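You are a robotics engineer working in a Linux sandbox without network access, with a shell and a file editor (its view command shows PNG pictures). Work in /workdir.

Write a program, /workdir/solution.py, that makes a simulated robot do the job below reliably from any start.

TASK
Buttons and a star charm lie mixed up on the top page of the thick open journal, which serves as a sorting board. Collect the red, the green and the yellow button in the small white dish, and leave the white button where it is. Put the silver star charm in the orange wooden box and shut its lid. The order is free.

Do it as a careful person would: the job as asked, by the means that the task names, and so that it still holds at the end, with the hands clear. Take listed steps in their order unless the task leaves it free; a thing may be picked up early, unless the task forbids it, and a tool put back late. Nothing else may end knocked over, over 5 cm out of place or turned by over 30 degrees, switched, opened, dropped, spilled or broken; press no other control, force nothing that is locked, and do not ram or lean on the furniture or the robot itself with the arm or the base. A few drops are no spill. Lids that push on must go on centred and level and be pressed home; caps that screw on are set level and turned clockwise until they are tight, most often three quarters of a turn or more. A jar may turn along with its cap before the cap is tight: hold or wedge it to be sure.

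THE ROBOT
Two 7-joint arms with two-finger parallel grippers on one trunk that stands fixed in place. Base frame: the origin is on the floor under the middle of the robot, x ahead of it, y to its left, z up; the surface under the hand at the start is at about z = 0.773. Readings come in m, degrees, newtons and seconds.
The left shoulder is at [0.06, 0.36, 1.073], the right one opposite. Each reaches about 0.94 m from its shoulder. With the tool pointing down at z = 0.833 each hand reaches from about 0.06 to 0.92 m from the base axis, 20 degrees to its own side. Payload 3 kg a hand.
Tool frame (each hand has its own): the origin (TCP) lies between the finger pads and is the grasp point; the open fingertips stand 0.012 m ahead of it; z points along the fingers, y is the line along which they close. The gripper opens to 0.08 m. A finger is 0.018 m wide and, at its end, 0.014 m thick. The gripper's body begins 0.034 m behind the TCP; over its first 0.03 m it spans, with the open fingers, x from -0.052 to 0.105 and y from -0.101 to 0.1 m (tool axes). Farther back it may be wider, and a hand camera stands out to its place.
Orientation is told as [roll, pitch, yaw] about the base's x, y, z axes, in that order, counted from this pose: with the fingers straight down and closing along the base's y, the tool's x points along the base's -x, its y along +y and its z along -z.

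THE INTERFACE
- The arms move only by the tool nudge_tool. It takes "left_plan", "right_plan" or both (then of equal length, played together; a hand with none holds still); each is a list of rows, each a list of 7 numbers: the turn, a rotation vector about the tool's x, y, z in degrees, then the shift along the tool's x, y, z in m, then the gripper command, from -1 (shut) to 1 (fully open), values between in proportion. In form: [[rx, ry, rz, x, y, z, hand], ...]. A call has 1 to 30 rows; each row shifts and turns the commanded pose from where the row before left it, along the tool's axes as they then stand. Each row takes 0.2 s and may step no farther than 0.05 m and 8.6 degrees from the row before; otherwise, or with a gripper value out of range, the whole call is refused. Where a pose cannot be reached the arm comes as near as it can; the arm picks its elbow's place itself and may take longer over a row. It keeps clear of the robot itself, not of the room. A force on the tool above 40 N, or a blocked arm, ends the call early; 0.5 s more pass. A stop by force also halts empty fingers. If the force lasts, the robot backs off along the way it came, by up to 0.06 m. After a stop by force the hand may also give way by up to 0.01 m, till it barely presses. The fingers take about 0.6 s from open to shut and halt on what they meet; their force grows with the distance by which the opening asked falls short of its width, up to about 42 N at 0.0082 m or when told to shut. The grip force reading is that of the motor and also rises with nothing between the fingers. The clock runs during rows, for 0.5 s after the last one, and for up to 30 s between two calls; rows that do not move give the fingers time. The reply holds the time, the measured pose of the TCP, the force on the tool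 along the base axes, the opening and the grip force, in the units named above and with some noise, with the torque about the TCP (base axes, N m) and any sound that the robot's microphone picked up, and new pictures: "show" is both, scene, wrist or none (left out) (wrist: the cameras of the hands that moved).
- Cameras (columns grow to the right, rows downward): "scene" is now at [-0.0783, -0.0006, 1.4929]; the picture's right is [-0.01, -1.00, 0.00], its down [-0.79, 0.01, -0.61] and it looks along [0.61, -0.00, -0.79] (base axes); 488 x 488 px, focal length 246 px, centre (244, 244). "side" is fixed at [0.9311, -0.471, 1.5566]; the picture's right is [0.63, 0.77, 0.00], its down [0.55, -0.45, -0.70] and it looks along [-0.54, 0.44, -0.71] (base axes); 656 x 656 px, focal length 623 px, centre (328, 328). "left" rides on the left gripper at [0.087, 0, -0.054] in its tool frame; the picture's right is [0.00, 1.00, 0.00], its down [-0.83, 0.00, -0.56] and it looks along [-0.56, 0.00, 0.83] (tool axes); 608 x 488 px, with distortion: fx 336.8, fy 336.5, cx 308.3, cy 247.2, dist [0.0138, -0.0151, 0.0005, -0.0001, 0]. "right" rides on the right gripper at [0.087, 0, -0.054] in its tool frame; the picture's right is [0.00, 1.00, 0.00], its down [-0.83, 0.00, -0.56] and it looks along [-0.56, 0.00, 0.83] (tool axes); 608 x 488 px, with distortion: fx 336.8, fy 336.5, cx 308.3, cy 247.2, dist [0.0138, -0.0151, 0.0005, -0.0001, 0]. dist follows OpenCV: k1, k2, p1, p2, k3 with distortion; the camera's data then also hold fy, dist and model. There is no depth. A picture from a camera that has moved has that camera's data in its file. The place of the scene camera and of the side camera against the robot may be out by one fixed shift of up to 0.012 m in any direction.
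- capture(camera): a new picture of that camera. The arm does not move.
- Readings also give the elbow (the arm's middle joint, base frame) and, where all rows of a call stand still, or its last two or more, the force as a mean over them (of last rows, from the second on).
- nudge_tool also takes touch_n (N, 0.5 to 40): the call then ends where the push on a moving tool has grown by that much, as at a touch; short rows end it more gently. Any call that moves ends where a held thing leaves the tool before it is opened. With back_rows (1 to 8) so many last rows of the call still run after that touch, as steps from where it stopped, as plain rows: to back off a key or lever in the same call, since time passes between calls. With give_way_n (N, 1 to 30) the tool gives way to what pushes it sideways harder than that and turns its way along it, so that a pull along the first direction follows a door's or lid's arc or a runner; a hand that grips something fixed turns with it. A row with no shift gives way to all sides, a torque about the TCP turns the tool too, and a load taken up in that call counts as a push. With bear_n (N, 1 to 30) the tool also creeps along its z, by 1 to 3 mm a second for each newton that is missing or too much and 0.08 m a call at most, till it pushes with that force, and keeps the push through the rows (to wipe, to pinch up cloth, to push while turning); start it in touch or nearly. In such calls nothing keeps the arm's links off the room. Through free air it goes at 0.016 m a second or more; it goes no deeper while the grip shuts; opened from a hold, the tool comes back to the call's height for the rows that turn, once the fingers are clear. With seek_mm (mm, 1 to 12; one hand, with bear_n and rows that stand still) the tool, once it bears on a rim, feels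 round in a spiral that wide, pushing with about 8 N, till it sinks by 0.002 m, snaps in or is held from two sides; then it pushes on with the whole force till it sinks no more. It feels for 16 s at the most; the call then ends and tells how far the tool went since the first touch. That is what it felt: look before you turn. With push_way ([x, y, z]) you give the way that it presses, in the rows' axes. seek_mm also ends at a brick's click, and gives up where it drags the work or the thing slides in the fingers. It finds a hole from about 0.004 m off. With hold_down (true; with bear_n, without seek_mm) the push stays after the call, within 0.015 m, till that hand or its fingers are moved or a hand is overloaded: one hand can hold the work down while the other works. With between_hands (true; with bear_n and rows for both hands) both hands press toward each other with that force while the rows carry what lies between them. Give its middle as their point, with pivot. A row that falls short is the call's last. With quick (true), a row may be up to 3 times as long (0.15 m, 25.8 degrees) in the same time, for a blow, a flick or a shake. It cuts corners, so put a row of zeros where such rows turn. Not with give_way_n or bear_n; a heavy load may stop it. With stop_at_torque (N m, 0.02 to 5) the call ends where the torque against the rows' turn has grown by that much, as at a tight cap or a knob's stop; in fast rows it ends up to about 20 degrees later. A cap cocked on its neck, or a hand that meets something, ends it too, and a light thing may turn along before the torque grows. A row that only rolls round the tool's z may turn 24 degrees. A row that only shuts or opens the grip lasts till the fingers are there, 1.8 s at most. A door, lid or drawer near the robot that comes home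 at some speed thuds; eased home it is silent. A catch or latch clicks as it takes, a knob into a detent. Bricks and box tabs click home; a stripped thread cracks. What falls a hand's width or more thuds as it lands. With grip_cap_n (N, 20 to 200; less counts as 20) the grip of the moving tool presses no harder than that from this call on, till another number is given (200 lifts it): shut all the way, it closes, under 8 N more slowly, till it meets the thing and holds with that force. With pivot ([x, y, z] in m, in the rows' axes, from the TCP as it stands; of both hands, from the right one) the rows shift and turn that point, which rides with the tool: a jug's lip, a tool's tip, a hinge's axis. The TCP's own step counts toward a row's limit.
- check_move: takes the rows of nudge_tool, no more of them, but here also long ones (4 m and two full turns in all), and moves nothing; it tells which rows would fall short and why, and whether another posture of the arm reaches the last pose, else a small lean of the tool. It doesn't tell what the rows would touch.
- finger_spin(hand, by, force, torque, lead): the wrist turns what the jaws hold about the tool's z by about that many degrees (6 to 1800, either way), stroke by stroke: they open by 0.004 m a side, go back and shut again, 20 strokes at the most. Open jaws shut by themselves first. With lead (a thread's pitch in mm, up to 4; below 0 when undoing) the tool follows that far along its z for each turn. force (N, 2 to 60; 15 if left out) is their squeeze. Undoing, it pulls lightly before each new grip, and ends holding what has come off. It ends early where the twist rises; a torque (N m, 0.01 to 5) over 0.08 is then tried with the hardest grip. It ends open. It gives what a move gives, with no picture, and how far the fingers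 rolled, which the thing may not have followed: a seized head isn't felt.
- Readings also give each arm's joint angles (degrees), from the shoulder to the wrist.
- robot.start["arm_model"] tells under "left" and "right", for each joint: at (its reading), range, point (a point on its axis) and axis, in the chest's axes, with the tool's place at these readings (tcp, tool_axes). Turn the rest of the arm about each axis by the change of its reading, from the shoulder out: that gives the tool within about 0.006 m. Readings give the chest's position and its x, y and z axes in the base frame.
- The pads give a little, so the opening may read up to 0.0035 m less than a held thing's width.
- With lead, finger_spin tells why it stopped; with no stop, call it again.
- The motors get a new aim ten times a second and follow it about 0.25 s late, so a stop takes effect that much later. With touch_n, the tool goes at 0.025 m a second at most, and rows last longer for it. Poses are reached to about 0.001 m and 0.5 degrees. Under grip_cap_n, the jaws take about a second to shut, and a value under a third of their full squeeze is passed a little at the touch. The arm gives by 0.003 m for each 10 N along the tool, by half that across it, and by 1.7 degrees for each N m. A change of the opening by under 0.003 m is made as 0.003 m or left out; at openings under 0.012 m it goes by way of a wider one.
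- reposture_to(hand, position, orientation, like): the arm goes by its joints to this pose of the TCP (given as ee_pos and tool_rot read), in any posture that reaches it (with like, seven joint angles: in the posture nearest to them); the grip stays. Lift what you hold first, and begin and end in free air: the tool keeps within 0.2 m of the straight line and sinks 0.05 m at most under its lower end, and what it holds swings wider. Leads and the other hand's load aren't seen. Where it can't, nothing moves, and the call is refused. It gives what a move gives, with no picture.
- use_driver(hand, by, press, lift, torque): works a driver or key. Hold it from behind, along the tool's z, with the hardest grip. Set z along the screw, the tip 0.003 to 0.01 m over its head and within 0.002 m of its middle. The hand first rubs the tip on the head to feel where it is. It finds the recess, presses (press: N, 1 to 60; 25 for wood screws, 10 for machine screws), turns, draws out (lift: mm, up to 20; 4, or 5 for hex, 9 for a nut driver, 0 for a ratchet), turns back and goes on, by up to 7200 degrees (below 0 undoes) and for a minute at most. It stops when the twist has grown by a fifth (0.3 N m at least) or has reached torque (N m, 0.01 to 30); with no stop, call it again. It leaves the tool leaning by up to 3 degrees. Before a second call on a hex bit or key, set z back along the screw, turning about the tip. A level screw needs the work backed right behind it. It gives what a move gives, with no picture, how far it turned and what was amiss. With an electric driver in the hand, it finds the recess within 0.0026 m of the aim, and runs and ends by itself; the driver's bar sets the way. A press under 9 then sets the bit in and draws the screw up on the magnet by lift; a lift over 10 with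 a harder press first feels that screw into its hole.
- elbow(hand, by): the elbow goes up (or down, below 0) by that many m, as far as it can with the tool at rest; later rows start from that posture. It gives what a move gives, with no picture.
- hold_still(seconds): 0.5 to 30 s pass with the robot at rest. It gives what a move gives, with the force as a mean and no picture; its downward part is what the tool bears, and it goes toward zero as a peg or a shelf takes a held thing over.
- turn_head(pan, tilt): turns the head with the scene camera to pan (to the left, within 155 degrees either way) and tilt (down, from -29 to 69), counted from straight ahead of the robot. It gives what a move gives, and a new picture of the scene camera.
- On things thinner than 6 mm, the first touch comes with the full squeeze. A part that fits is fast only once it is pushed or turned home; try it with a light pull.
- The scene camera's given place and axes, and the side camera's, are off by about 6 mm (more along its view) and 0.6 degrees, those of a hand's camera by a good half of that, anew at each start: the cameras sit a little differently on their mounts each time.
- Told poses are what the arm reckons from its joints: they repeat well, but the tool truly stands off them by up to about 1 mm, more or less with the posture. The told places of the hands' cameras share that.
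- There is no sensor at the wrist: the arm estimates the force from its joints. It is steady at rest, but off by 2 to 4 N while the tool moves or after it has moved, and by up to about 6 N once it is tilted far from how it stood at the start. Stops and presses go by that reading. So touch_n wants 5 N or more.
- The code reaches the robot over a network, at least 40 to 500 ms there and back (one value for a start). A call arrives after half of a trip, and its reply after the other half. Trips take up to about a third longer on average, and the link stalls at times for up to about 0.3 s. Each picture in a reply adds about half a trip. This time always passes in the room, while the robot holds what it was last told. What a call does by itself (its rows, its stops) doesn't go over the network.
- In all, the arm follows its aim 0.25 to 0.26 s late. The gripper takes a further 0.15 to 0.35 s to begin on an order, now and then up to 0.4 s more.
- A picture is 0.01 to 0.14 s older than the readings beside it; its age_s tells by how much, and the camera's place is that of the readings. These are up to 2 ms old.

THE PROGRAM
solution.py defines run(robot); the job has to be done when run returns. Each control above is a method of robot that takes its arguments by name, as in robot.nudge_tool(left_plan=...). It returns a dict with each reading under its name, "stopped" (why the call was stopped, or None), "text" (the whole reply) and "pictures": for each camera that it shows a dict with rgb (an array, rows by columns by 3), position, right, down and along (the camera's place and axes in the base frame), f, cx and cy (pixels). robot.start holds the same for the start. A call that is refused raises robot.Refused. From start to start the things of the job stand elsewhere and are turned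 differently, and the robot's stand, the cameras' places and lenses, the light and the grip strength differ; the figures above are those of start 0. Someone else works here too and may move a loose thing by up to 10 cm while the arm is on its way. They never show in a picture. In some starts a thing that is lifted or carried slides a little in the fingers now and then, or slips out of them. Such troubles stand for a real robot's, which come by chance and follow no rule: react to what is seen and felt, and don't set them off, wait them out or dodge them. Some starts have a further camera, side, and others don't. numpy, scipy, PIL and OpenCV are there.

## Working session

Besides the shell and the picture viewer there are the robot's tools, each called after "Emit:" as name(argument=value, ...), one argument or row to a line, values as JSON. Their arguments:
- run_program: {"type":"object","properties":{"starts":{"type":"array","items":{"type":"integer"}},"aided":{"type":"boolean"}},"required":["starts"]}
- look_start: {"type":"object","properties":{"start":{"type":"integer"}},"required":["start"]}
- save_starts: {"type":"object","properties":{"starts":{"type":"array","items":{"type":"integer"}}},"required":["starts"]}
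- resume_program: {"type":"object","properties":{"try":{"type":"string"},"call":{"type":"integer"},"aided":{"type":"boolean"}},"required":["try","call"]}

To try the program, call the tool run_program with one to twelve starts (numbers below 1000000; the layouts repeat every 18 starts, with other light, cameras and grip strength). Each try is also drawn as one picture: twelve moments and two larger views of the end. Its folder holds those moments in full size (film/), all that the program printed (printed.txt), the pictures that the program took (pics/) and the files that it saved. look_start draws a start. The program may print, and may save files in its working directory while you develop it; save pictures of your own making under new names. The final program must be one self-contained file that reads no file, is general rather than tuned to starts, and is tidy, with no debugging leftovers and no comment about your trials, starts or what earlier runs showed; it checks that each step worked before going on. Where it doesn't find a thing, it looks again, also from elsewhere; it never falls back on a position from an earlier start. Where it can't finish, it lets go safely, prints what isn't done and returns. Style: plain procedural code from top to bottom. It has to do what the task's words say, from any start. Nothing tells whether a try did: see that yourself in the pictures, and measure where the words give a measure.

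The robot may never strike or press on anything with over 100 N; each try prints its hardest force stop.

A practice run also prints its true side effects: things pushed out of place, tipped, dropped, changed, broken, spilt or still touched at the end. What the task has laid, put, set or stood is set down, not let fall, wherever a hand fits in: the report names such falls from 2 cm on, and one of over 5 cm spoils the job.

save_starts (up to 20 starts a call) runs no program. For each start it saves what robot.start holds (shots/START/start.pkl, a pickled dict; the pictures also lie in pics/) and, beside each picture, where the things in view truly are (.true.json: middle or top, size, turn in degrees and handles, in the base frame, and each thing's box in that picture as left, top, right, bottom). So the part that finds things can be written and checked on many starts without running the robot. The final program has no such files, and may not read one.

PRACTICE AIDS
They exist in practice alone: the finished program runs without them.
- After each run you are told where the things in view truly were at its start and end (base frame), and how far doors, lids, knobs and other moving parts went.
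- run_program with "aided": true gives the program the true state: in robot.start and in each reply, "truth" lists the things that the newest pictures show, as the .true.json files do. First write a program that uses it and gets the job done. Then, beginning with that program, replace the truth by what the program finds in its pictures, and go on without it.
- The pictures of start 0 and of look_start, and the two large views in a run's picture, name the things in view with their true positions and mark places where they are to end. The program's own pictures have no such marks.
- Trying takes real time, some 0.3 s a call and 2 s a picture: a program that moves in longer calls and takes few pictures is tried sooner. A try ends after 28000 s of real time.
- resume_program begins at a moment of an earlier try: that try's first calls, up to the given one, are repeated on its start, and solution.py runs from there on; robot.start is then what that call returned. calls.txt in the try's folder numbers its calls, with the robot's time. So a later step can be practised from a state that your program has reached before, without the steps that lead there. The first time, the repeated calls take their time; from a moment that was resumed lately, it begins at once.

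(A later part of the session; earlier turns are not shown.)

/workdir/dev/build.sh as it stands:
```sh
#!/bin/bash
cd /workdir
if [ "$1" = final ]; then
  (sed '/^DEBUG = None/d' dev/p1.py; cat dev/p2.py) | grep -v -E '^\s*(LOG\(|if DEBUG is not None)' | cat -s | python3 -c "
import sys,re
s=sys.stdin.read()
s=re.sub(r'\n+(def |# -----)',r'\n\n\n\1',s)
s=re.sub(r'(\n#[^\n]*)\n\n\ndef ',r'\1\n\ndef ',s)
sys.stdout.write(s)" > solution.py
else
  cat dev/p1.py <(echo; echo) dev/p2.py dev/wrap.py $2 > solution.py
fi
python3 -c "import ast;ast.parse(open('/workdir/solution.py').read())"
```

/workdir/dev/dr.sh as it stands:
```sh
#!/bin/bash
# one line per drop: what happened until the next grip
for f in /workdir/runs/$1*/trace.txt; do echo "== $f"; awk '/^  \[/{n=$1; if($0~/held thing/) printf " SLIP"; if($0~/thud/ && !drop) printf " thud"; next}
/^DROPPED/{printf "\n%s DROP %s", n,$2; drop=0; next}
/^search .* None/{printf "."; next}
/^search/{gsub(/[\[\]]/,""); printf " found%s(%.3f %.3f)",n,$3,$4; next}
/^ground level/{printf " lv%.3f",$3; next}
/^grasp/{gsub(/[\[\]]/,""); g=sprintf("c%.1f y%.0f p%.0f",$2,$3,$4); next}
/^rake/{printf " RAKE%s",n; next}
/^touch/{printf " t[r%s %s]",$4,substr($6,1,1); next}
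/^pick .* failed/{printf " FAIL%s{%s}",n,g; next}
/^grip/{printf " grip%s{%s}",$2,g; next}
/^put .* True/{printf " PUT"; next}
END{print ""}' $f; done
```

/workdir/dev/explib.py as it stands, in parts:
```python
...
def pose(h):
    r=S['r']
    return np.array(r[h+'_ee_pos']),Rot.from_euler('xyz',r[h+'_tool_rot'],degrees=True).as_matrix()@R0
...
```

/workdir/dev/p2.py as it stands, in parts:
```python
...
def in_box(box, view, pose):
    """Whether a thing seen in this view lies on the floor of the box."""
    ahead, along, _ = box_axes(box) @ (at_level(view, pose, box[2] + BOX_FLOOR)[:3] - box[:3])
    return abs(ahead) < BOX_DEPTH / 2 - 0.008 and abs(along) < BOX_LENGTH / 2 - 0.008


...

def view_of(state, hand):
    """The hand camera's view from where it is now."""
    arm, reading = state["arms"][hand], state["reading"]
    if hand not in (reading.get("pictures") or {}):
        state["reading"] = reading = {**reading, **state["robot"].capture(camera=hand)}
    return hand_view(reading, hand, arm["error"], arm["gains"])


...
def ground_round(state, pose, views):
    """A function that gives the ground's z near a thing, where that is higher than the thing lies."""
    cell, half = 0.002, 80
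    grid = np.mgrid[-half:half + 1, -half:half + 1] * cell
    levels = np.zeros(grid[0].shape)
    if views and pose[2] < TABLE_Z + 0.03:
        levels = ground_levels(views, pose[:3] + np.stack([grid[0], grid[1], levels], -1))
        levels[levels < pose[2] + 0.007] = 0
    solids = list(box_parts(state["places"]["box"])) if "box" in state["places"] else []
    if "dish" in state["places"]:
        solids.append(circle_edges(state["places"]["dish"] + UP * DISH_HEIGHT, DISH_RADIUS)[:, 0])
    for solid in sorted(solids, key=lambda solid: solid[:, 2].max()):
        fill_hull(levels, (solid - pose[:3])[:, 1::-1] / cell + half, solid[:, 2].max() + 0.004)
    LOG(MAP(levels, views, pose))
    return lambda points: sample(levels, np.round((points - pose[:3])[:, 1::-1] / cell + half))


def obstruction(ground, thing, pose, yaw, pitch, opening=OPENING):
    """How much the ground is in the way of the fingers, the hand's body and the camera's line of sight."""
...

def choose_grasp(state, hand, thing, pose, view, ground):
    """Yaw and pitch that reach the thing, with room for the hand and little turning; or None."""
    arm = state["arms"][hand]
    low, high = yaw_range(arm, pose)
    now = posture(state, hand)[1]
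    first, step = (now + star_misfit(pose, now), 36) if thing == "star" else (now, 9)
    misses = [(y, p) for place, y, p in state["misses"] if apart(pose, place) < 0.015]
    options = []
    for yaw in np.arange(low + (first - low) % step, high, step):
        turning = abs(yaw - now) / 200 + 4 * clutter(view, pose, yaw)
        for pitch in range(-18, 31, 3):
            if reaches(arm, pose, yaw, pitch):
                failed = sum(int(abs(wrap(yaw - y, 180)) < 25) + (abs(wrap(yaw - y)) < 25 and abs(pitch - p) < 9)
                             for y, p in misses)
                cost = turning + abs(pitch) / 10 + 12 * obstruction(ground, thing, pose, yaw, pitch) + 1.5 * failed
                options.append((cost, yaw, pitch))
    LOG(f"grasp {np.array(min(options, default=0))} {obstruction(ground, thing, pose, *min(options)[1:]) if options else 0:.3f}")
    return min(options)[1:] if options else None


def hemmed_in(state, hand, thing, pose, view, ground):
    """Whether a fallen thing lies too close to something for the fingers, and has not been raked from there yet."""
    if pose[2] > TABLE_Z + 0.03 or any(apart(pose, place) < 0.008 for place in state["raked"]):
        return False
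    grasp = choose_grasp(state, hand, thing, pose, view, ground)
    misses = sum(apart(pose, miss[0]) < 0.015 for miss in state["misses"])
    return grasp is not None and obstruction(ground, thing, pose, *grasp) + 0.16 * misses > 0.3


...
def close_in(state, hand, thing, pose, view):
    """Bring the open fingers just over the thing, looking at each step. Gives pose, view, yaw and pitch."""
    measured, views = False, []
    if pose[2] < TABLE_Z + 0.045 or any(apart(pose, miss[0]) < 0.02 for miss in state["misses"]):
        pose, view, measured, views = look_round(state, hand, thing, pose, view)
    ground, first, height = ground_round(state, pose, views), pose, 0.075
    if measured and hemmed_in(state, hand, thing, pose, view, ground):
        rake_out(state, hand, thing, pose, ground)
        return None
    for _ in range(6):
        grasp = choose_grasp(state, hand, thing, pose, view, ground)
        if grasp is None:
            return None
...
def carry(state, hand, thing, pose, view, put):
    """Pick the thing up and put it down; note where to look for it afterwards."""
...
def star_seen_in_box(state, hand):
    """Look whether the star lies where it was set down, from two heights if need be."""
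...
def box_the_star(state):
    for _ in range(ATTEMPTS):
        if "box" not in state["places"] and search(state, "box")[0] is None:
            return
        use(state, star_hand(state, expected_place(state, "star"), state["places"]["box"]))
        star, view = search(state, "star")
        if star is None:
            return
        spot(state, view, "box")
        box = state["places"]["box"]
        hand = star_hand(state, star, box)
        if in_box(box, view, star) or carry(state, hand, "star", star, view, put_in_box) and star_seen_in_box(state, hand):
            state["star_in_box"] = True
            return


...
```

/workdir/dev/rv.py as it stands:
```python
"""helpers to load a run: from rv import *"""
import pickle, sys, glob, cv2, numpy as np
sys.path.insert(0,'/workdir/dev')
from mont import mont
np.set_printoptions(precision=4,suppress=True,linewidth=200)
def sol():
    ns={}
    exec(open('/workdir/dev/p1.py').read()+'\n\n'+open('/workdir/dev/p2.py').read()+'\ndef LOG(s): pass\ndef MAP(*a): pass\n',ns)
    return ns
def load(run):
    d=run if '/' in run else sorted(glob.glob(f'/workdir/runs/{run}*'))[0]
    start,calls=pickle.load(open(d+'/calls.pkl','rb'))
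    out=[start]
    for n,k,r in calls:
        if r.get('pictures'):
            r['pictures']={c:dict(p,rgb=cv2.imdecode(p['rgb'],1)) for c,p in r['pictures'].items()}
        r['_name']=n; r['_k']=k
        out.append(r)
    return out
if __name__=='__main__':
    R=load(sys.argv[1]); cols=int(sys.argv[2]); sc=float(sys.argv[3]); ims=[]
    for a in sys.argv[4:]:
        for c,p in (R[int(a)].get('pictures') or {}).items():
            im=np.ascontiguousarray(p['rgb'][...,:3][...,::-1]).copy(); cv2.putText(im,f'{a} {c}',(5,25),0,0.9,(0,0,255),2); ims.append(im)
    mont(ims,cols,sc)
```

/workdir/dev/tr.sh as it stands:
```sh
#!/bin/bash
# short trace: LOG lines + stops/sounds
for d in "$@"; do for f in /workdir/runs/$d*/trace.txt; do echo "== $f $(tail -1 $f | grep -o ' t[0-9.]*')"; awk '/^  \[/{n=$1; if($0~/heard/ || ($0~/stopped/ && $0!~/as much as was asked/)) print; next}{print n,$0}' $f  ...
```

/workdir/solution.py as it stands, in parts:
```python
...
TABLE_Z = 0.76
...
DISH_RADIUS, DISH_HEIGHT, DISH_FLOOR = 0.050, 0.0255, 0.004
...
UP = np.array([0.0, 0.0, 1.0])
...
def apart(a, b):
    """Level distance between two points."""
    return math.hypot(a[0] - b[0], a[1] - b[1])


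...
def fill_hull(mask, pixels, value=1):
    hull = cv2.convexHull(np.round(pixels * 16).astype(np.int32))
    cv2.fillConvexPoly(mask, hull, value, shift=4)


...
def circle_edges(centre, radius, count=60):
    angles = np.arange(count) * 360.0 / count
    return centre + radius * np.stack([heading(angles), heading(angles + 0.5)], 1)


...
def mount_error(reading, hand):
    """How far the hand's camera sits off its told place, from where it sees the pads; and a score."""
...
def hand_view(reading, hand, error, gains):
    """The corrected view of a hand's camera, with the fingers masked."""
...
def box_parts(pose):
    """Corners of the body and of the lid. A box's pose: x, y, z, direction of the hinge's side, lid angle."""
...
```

Emit:
resume_program(
  try="011_start7",
  call=17,
  aided=true,
)

```text
start 7: the program ran to its end; ended at 185 s after 36 calls; force stops 0; side effects: none; picture: runs/020_start7/film.png
truly, at the start (base frame, m): star charm middle [0.67, -0.012, 0.824], turned -90.0 degrees; wooden trinket box middle [0.344, 0.13, 0.774], turned -40.0 degrees; trinket box lid middle [0.376, 0.168, 0.821], turned to 110.0 degrees (shut 0.0, open 110.0); button middle [0.667, -0.074, 0.824], turned -90.0 degrees; trinket dish middle [0.358, -0.259, 0.773], turned 29.0 degrees; button middle [0.724, -0.058, 0.824], turned -90.0 degrees; button middle [0.782, -0.042, 0.824], turned -90.0 degrees; sailing boat chipboard shape middle [0.598, -0.217, 0.775], turned -90.0 degrees; lighthouse chipboard shape middle [0.612, -0.18, 0.775], turned -90.0 degrees; kelp chipboard shape middle [0.6, -0.261, 0.775], turned -90.0 degrees; seahorse chipboard shape middle [0.61, -0.151, 0.775], turned -90.0 degrees; glue cap middle [0.712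, -0.46, 0.935], turned 162.0 degrees; chipboard backing board middle [0.717, -0.202, 0.773], turned -90.0 degrees; jellyfish chipboard shape middle [0.705, -0.158, 0.775], turned -90.0 degrees; starfish sticker middle [0.621, -0.342, 0.774], its own corners [[0.601, -0.316, 0.774], [0.601, -0.368, 0.774], [0.651, -0.368, 0.774], [0.651, -0.316, 0.774]], 100% lying open; sea picture sheet middle [0.729, -0.269, 0.775], its own corners [[0.609, -0.189, 0.775], [0.64, -0.382, 0.774], [0.846, -0.346, 0.774], [0.817, -0.159, 0.775]], 100% lying open
truly, at the end (base frame, m): star charm middle [0.333, 0.118, 0.765], turned 30.0 degrees; wooden trinket box middle [0.344, 0.13, 0.774], turned -40.0 degrees; trinket box lid middle [0.376, 0.169, 0.821], turned to 110.0 degrees (shut 0.0, open 110.0); button middle [0.67, -0.073, 0.824], turned -91.0 degrees; trinket dish middle [0.358, -0.259, 0.773], turned 29.0 degrees; button middle [0.727, -0.058, 0.824], turned -91.0 degrees; button middle [0.785, -0.043, 0.824], turned -91.0 degrees; glue cap middle [0.712, -0.46, 0.935], turned 162.0 degrees; blank hang tag middle [0.585, 0.48, 0.761], turned -88.0 degrees; kelp sticker middle [0.593, -0.404, 0.774], its own corners [[0.579, -0.375, 0.774], [0.579, -0.432, 0.774], [0.607, -0.432, 0.774], [0.607, -0.375, 0.774]], 100% lying open; eraser middle [0.57, 0.35, 0.766], turned -70.0 degrees; fair winds sticker middle [0.626, -0.404, 0.774], its own corners [[0.614, -0.375, 0.774], [0.613, -0.432, 0.774], [0.638, -0.432, 0.774], [0.638, -0.375, 0.774]], 100% lying open; bone folder middle [0.6, -0.621, 0.776], turned -78.0 degrees; starfish sticker middle [0.621, -0.342, 0.774], its own corners [[0.601, -0.316, 0.774], [0.601, -0.368, 0.774], [0.651, -0.368, 0.774], [0.651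, -0.316, 0.774]], 100% lying open; glue bottle middle [0.712, -0.46, 0.858], turned 162.0 degrees; blank hang tag middle [0.665, 0.48, 0.761], turned -94.0 degrees
truly, parts that move: trinket box lid turns from 0 (shut) to 110 (open) degrees: 110 at the start, 110 to 110 on the way, 110 at the end; journal cover turns from 0 (shut) to 190 (open) degrees: 190 at the start, 190 to 190 on the way, 190 at the end; first journal insert turns from 0 (shut) to 180 (open) degrees: -0 at the start, -0 to 2.8 on the way, -0 at the end; second journal insert turns from 0 (shut) to 175 (open) degrees: -0 at the start, -0 to -0 on the way, -0 at the end; third journal insert turns from 0 (shut) to 160 (open) degrees: -0 at the start, -0 to -0 on the way, -0 at the end
Not done: the red button is not in the dish; the green button is not in the dish; the yellow button is not in the dish; the lid is not shut.
```

```bash
cd /workdir; dev/dr.sh 020; cd dev; python3 res.py 011_start10 32 star; cd ..; dev/build.sh dev dev/resume_x.py
```

```text
== /workdir/runs/020_start7/trace.txt
 found[1](0.598 0.011) lv0.774 RAKE[4] FAIL[9]{c13.7 y6 p-15}... found[18](0.594 0.021) lv0.776 thud t[r-2.5 F] grip0.0202{c10.8 y7 p-18} PUT
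```

Emit:
resume_program(
  try="011_start10",
  call=32,
  aided=true,
)

```text
start 10: the program ran to its end; ended at 219 s after 36 calls; force stops 0; side effects: journal insert1 was changed; picture: runs/021_start10/film.png
truly, at the start (base frame, m): star charm middle [0.62, -0.062, 0.824], turned -90.0 degrees; wooden trinket box middle [0.425, 0.032, 0.774], turned 81.0 degrees; trinket box lid middle [0.376, 0.04, 0.821], turned to 110.0 degrees (shut 0.0, open 110.0); button middle [0.617, -0.124, 0.824], turned -90.0 degrees; trinket dish middle [0.439, -0.098, 0.773], turned -176.0 degrees; button middle [0.674, -0.108, 0.824], turned -90.0 degrees; button middle [0.732, -0.092, 0.824], turned -90.0 degrees; eraser middle [0.52, 0.3, 0.766], turned -70.0 degrees; journal cover middle [0.636, 0.04, 0.81], turned to 190.0 degrees (shut 0.0, open 190.0); glue cap middle [0.662, -0.51, 0.935], turned 162.0 degrees; ink pad lid middle [0.8, 0.33, 0.777], turned -90.0 degrees; ink pad middle [0.8, 0.33, 0.769], turned -90.0 degrees; blank hang tag middle [0.615, 0.43, 0.761], turned -94.0 degrees; sailing boat chipboard shape middle [0.548, -0.267, 0.775], turned -90.0 degrees; blank hang tag middle [0.69, 0.43, 0.761], turned -87.0 degrees; lighthouse chipboard shape middle [0.562, -0.23, 0.775], turned -90.0 degrees
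truly, at the end (base frame, m): star charm middle [0.435, 0.032, 0.765], turned 155.0 degrees; wooden trinket box middle [0.425, 0.032, 0.774], turned 81.0 degrees; trinket box lid middle [0.376, 0.04, 0.821], turned to 110.0 degrees (shut 0.0, open 110.0); button middle [0.611, -0.103, 0.839], turned -90.0 degrees; trinket dish middle [0.439, -0.098, 0.773], turned -176.0 degrees; button middle [0.668, -0.087, 0.839], turned -92.0 degrees; button middle [0.725, -0.068, 0.839], turned -91.0 degrees; glue cap middle [0.662, -0.51, 0.935], turned 162.0 degrees; kelp sticker middle [0.543, -0.454, 0.774], its own corners [[0.529, -0.425, 0.774], [0.529, -0.482, 0.774], [0.557, -0.482, 0.774], [0.557, -0.425, 0.774]], 100% lying open; blank hang tag middle [0.535, 0.43, 0.761], turned -88.0 degrees; fair winds sticker middle [0.576, -0.454, 0.774], its own corners [[0.563, -0.425, 0.774], [0.563, -0.482, 0.774], [0.588, -0.482, 0.774], [0.588, -0.425, 0.774]], 100% lying open; starfish sticker middle [0.571, -0.392, 0.774], its own corners [[0.551, -0.366, 0.774], [0.551, -0.418, 0.774], [0.601, -0.418, 0.774], [0.601, -0.366, 0.774]], 100% lying open; glue bottle middle [0.662, -0.51, 0.858], turned 162.0 degrees; eraser middle [0.52, 0.3, 0.766], turned -70.0 degrees; kelp chipboard shape middle [0.55, -0.311, 0.775], turned -90.0 degrees; herring sticker middle [0.62, -0.455, 0.774], its own corners [[0.596, -0.427, 0.774], [0.596, -0.483, 0.774], [0.644, -0.483, 0.774], [0.644, -0.427, 0.774]], 100% lying open
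truly, parts that move: trinket box lid turns from 0 (shut) to 110 (open) degrees: 110 at the start, 110 to 110 on the way, 110 at the end; journal cover turns from 0 (shut) to 190 (open) degrees: 190 at the start, 190 to 190 on the way, 190 at the end; first journal insert turns from 0 (shut) to 180 (open) degrees: -0 at the start, -0 to 11.6 on the way, 11.5 at the end; second journal insert turns from 0 (shut) to 175 (open) degrees: -0 at the start, -0 to -0 on the way, -0 at the end; third journal insert turns from 0 (shut) to 160 (open) degrees: -0 at the start, -0 to -0 on the way, -0 at the end
Not done: the red button is not in the dish; the green button is not in the dish; the yellow button is not in the dish; the lid is not shut.
```

```bash
cd /workdir; dev/dr.sh 021; cd dev; python3 res.py 010_start2 26 star; cd ..; dev/build.sh dev dev/resume_x.py
```

```text
== /workdir/runs/021_start10/trace.txt
 found[1](0.578 -0.026) FAIL[5]{c2.8 y100 p0} thud found[7](0.571 -0.019) lv0.824 t[r-0.6 F] grip0.0{c2.6 y63 p0} FAIL[15]{c2.6 y63 p0} found[17](0.528 0.117) lv0.776 t[r-2.4 T] grip0.0201{c1.4 y-62 p0} PUT
```

Emit:
resume_program(
  try="010_start2",
  call=26,
  aided=true,
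)

```text
start 2: the program ran to its end; ended at 296 s after 65 calls; force stops 0; side effects: none; picture: runs/022_start2/film.png
truly, at the start (base frame, m): star charm middle [0.67, -0.012, 0.824], turned -90.0 degrees; wooden trinket box middle [0.498, 0.031, 0.774], turned 101.0 degrees; trinket box lid middle [0.449, 0.021, 0.821], turned to 110.0 degrees (shut 0.0, open 110.0); button middle [0.667, -0.074, 0.824], turned -90.0 degrees; trinket dish middle [0.445, -0.223, 0.773], turned 74.0 degrees; button middle [0.724, -0.058, 0.824], turned -90.0 degrees; button middle [0.782, -0.042, 0.824], turned -90.0 degrees; journal cover middle [0.686, 0.09, 0.81], turned to 190.0 degrees (shut 0.0, open 190.0); star charm middle [0.499, 0.061, 0.765], turned 150.0 degrees; star charm middle [0.511, 0.005, 0.765], turned 110.0 degrees; eraser middle [0.57, 0.35, 0.766], turned -70.0 degrees; kelp chipboard shape middle [0.6, -0.261, 0.775], turned -90.0 degrees; sailing boat chipboard shape middle [0.598, -0.217, 0.775], turned -90.0 degrees; button middle [0.747, 0.01, 0.824], turned -90.0 degrees; first journal insert middle [0.714, -0.023, 0.817], turned to -0.0 degrees (shut 0.0, open 180.0); starfish sticker middle [0.621, -0.342, 0.774], its own corners [[0.601, -0.316, 0.774], [0.601, -0.368, 0.774], [0.651, -0.368, 0.774], [0.651, -0.316, 0.774]], 100% lying open
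truly, at the end (base frame, m): star charm middle [0.536, 0.084, 0.761], turned 36.0 degrees; wooden trinket box middle [0.494, 0.031, 0.774], turned 104.0 degrees; trinket box lid middle [0.445, 0.019, 0.821], turned to 110.0 degrees (shut 0.0, open 110.0); button middle [0.671, -0.073, 0.824], turned -91.0 degrees; trinket dish middle [0.445, -0.223, 0.773], turned 74.0 degrees; button middle [0.729, -0.058, 0.824], turned -91.0 degrees; button middle [0.787, -0.043, 0.824], turned -91.0 degrees; glue cap middle [0.712, -0.46, 0.935], turned 162.0 degrees; blank hang tag middle [0.585, 0.48, 0.761], turned -88.0 degrees; kelp sticker middle [0.593, -0.404, 0.774], its own corners [[0.579, -0.375, 0.774], [0.579, -0.432, 0.774], [0.607, -0.432, 0.774], [0.607, -0.375, 0.774]], 100% lying open; eraser middle [0.57, 0.35, 0.766], turned -70.0 degrees; fair winds sticker middle [0.626, -0.404, 0.774], its own corners [[0.614, -0.375, 0.774], [0.613, -0.432, 0.774], [0.638, -0.432, 0.774], [0.638, -0.375, 0.774]], 100% lying open; bone folder middle [0.6, -0.621, 0.776], turned -78.0 degrees; starfish sticker middle [0.621, -0.342, 0.774], its own corners [[0.601, -0.316, 0.774], [0.601, -0.368, 0.774], [0.651, -0.368, 0.774], [0.651, -0.316, 0.774]], 100% lying open; glue bottle middle [0.712, -0.46, 0.858], turned 162.0 degrees; blank hang tag middle [0.665, 0.48, 0.761], turned -94.0 degrees
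truly, parts that move: trinket box lid turns from 0 (shut) to 110 (open) degrees: 110 at the start, 110 to 110 on the way, 110 at the end; journal cover turns from 0 (shut) to 190 (open) degrees: 190 at the start, 190 to 190 on the way, 190 at the end; first journal insert turns from 0 (shut) to 180 (open) degrees: -0 at the start, -0 to 6.3 on the way, -0 at the end; second journal insert turns from 0 (shut) to 175 (open) degrees: -0 at the start, -0 to -0 on the way, -0 at the end; third journal insert turns from 0 (shut) to 160 (open) degrees: -0 at the start, -0 to -0 on the way, -0 at the end
Not done: the red button is not in the dish; the green button is not in the dish; the yellow button is not in the dish; the star is not in the box; the lid is not shut.
```

```bash
cd /workdir; dev/dr.sh 022
```

```text
== /workdir/runs/022_start2/trace.txt
 found[1](0.589 -0.018) lv0.780 t[r-7.2 T] t[r-0.1 F] thud SLIP grip0.0{c2.4 y-5 p-9} FAIL[14]{c2.4 y-5 p-9} found[16](0.590 -0.018) lv0.773 RAKE[19] FAIL[25]{c9.2 y210 p12} found[27](0.570 0.073) lv0.776 t[r-3.3 F] grip0.0207{c3.8 y-1 p-18} SLIP found[43](0.534 0.081) lv0.764 RAKE[47] FAIL[50]{c11.6 y234 p15} found[52](0.533 0.083) lv0.765 FAIL[62]{c9.3 y234 p6}
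```

```bash
cd /workdir; cd dev; python3 res.py 011_start10 32 star; grep -v -E "^def (collect_buttons|shut_lid)|^ATTEMPTS" resume_x.py > resume_y.py; cd ..; dev/build.sh dev dev/resume_y.py
```

```text
(no output)
```

Emit:
resume_program(
  try="011_start10",
  call=32,
  aided=true,
)

```text
start 10: the program ran to its end; ended at 286 s after 73 calls; force stops 0; side effects: none; picture: runs/023_start10/film.png
truly, at the start (base frame, m): star charm middle [0.62, -0.062, 0.824], turned -90.0 degrees; wooden trinket box middle [0.425, 0.032, 0.774], turned 81.0 degrees; trinket box lid middle [0.376, 0.04, 0.821], turned to 110.0 degrees (shut 0.0, open 110.0); button middle [0.617, -0.124, 0.824], turned -90.0 degrees; trinket dish middle [0.439, -0.098, 0.773], turned -176.0 degrees; button middle [0.674, -0.108, 0.824], turned -90.0 degrees; button middle [0.732, -0.092, 0.824], turned -90.0 degrees; eraser middle [0.52, 0.3, 0.766], turned -70.0 degrees; journal cover middle [0.636, 0.04, 0.81], turned to 190.0 degrees (shut 0.0, open 190.0); glue cap middle [0.662, -0.51, 0.935], turned 162.0 degrees; ink pad lid middle [0.8, 0.33, 0.777], turned -90.0 degrees; ink pad middle [0.8, 0.33, 0.769], turned -90.0 degrees; blank hang tag middle [0.615, 0.43, 0.761], turned -94.0 degrees; sailing boat chipboard shape middle [0.548, -0.267, 0.775], turned -90.0 degrees; blank hang tag middle [0.69, 0.43, 0.761], turned -87.0 degrees; lighthouse chipboard shape middle [0.562, -0.23, 0.775], turned -90.0 degrees
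truly, at the end (base frame, m): wooden trinket box middle [0.425, 0.032, 0.774], turned 81.0 degrees; trinket box lid middle [0.425, 0.032, 0.791], turned to -0.0 degrees (shut 0.0, open 110.0); trinket dish middle [0.439, -0.098, 0.773], turned -176.0 degrees; button middle [0.445, -0.112, 0.766], turned -66.0 degrees; button middle [0.451, -0.089, 0.766], turned -17.0 degrees; glue cap middle [0.662, -0.51, 0.935], turned 162.0 degrees; kelp sticker middle [0.543, -0.454, 0.774], its own corners [[0.529, -0.425, 0.774], [0.529, -0.482, 0.774], [0.557, -0.482, 0.774], [0.557, -0.425, 0.774]], 100% lying open; blank hang tag middle [0.535, 0.43, 0.761], turned -88.0 degrees; fair winds sticker middle [0.576, -0.454, 0.774], its own corners [[0.563, -0.425, 0.774], [0.563, -0.482, 0.774], [0.588, -0.482, 0.774], [0.588, -0.425, 0.774]], 100% lying open; starfish sticker middle [0.571, -0.392, 0.774], its own corners [[0.551, -0.366, 0.774], [0.551, -0.418, 0.774], [0.601, -0.418, 0.774], [0.601, -0.366, 0.774]], 100% lying open; glue bottle middle [0.662, -0.51, 0.858], turned 162.0 degrees; eraser middle [0.52, 0.3, 0.766], turned -70.0 degrees; kelp chipboard shape middle [0.55, -0.311, 0.775], turned -90.0 degrees; herring sticker middle [0.62, -0.455, 0.774], its own corners [[0.596, -0.427, 0.774], [0.596, -0.483, 0.774], [0.644, -0.483, 0.774], [0.644, -0.427, 0.774]], 100% lying open; blank hang tag middle [0.615, 0.43, 0.761], turned -94.0 degrees; bone folder middle [0.55, -0.671, 0.776], turned -78.0 degrees
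truly, parts that move: trinket box lid turns from 0 (shut) to 110 (open) degrees: 110 at the start, -0 to 110 on the way, -0 at the end; journal cover turns from 0 (shut) to 190 (open) degrees: 190 at the start, 190 to 190 on the way, 190 at the end; first journal insert turns from 0 (shut) to 180 (open) degrees: -0 at the start, -0 to -0 on the way, 0 at the end; second journal insert turns from 0 (shut) to 175 (open) degrees: -0 at the start, -0 to -0 on the way, -0 at the end; third journal insert turns from 0 (shut) to 160 (open) degrees: -0 at the start, -0 to -0 on the way, -0 at the end
Done.
```

```bash
cd /workdir; dev/dr.sh 023; W=150 dev/tr.sh 023_start10 | grep -v -E "spot|map" | head -70
```

```text
== /workdir/runs/023_start10/trace.txt
 found[1](0.578 -0.026) thud FAIL[5]{c2.8 y100 p0} found[7](0.572 -0.021) lv0.824 t[r-0.4 F] grip0.0201{c2.9 y-46 p0} PUT found[26](0.422 0.033) thud found[31](0.616 -0.125) t[r1.0 T] grip0.0201{c0.6 y146 p0} PUT found[44](0.673 -0.108) t[r0.7 T] grip0.0201{c0.4 y92 p0} PUT found[58](0.732 -0.092) t[r0.2 T] grip0.0201{c1.0 y143 p0} PUT
== /workdir/runs/023_start10/trace.txt  t286.3
[1] search star [ 0.5783 -0.0258 0.8086 8.8241]
[1] grasp [ 2.979 98.8241 0. ] 0.000
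[2] grasp [ 2.7809 100.0359 0. ] 0.000
 [5] nudge right n10 t111.4 [0.5719, -0.0192, 0.8344] [0.0, 0.0, 96.4] w0.036 PIC ['heard: thud'] stopped in row 3 (right hand): the force on the tool
[5] pick star failed
[7] search star [ 0.5722 -0.0206 0.8075 6.8668]
[10] ground level 0.8241 n 4 True [ 0.5722 -0.0268 0.8241] [np.float64(0.827), np.float64(0.8232), np.float64(0.8273), np.float64(0.8075)]
[10] grasp [ 3.3849 -47.0258 0. ] 0.000
[11] grasp [ 2.938 -45.7488 0. ] 0.000
[14] touch star rise -0.4 seen False off 0.8 -0.3 yaw -46 pitch 0 pose [ 0.5721 -0.0266 0.8237 8.3469]
[16] grip 0.0201
[21] box [ 0.4244 0.0335 0.76 172.2688 110. ] yaw 172 rise -0.5 orange 0.89
[23] put star True at [0.436 0.0315 0.8093]
[26] search box [ 0.4224 0.0332 0.76 170.9133 110. ]
[26] lid box [ 0.4224 0.0332 0.76 170.9133 110. ] was [ 0.423 0.0324 0.761 170.6682 110. ]
 [29] nudge right n26 t187.7 [0.4348, 0.0294, 0.8217] [0.0, 0.0, 172.2] w0.0 ['heard: thud'] 
[30] lid touched True rise -1.4
[31] search red [ 0.6164 -0.1246 0.825 ]
[31] grasp [ 0.6244 145.4003 0. ] 0.000
[32] grasp [ 0.6165 145.5002 0. ] 0.000
[35] touch red rise 1.0 seen True off 0.2 0.4 yaw 146 pitch 0 pose [ 0.615 -0.1241 0.8227]
[37] grip 0.0201
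[40] dish [ 0.4382 -0.0977 0.76 ] rise 0.2 pale 1.00
[42] put red True at [ 0.4268 -0.0906 0.811 ]
[43] inside {'red'}
[44] search green [ 0.6732 -0.1079 0.822 ]
[44] grasp [ 0.4934 91.8999 0. ] 0.000
[45] grasp [ 0.3729 91.9997 0. ] 0.000
[48] touch green rise 0.7 seen True off -0.1 0.8 yaw 92 pitch 0 pose [ 0.674 -0.1072 0.8227]
[50] grip 0.0201
[54] dish [ 0.4386 -0.0973 0.76 ] rise -0.2 pale 1.00
[56] put green True at [ 0.4437 -0.1103 0.8116]
[57] inside {'green', 'red'}
[58] search yellow [ 0.7318 -0.0924 0.8247]
[58] grasp [ 1.1816 142.8999 0. ] 0.000
[59] grasp [ 1.0027 142.9 0. ] 0.000
[62] touch yellow rise 0.2 seen True off 0.0 0.2 yaw 143 pitch 0 pose [ 0.7306 -0.0919 0.8226]
[64] grip 0.0201
[68] dish [ 0.438 -0.0976 0.76 ] rise 0.0 pale 1.00
[70] put yellow True at [ 0.4496 -0.0909 0.8118]
[71] inside {'yellow', 'green', 'red'}
```

```bash
cd /workdir/dev; python3 - <<'E'
s=open('p2.py').read()
def rep(a,b,n=1):
    global s
    assert s.count(a)==n,(a,s.count(a))
    s=s.replace(a,b)
rep('''        levels[levels < pose[2] + 0.007] = 0
    solids = list(box_parts(state["places"]["box"])) if "box" in state["places"] else []
    if "dish" in state["places"]:
        solids.append(circle_edges(state["places"]["dish"] + UP * DISH_HEIGHT, DISH_RADIUS)[:, 0])
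    for solid in sorted(solids, key=lambda solid: solid[:, 2].max()):
        fill_hull(levels, (solid - pose[:3])[:, 1::-1] / cell + half, solid[:, 2].max() + 0.004)
''','''    solids = []
    if "dish" in state["places"]:
        solids += [circle_edges(state["places"]["dish"] + UP * z, radius)[:, 0]
                   for z, radius in ((DISH_HEIGHT, DISH_RADIUS), (DISH_FLOOR, 0.8 * DISH_RADIUS))]
    if "box" in state["places"]:
        solids += list(box_parts(state["places"]["box"]))
    for solid in solids:
        fill_hull(levels, (solid - pose[:3])[:, 1::-1] / cell + half, solid[:, 2].max() + 0.003)
    levels[levels < pose[2] + 0.007] = 0
''')
rep('''    if pose[2] < TABLE_Z + 0.045 or any(apart(pose, miss[0]) < 0.02 for miss in state["misses"]):
''','''    if thing in state["trails"] or pose[2] < TABLE_Z + 0.045 or misses_at(state, pose):
''')
rep('''    misses = [(y, p) for place, y, p in state["misses"] if apart(pose, place) < 0.015]
    options = []
''','''    misses, options = misses_at(state, pose), []
''')
rep('''    misses = sum(apart(pose, miss[0]) < 0.015 for miss in state["misses"])
    return grasp is not None and obstruction(ground, thing, pose, *grasp) + 0.16 * misses > 0.3
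''','''    return grasp is not None and obstruction(ground, thing, pose, *grasp) + 0.16 * len(misses_at(state, pose)) > 0.3
''')
rep('''def choose_grasp(''','''def misses_at(state, pose):
    """Yaw and pitch of the grasps that have failed at this place."""
    return [(yaw, pitch) for place, yaw, pitch in state["misses"] if apart(pose, place) < 0.018]


def choose_grasp(''')
rep('if pose[2] > TABLE_Z + 0.03 or any','if pose[2] > TABLE_Z + 0.025 or any')
rep('''def view_of(state, hand):
    """The hand camera's view from where it is now."""
    arm, reading = state["arms"][hand], state["reading"]
    if hand not in (reading.get("pictures") or {}):
        state["reading"] = reading = {**reading, **state["robot"].capture(camera=hand)}
    return hand_view(reading, hand, arm["error"], arm["gains"])
''','''def with_picture(state, hand):
    """The last reading, with a picture from the hand's camera."""
    if hand not in (state["reading"].get("pictures") or {}):
        state["reading"] = {**state["reading"], **state["robot"].capture(camera=hand)}
    return state["reading"]


def view_of(state, hand):
    """The hand camera's view from where it is now."""
    arm = state["arms"][hand]
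    return hand_view(with_picture(state, hand), hand, arm["error"], arm["gains"])
''')
rep('''        view_of(state, hand)
        error, score = mount_error(state["reading"], hand)
''','''        error, score = mount_error(with_picture(state, hand), hand)
''')
rep('''        if in_box(box, view, star) or carry(state, hand, "star", star, view, put_in_box) and star_seen_in_box(state, hand):
            state["star_in_box"] = True
            return
''','''        if in_box(box, view, star):
            state["star_in_box"] = True
        elif carry(state, hand, "star", star, view, put_in_box):
            state["star_in_box"] = star_seen_in_box(state, hand)
        if state["star_in_box"]:
            return
''')
open('p2.py','w').write(s)
E
cd ..; dev/build.sh final; awk 'length>120' solution.py; python3 -m pyflakes solution.py 2>&1 | head; wc -l solution.py; dev/build.sh dev
```

```text
        if abs(off @ heading(yaw)) < (0.0012 if thing == "star" and pitch else 0.002) and abs(off @ heading(yaw + 90)) < 0.004:
python3.13: No module named pyflakes
1395 solution.py
```

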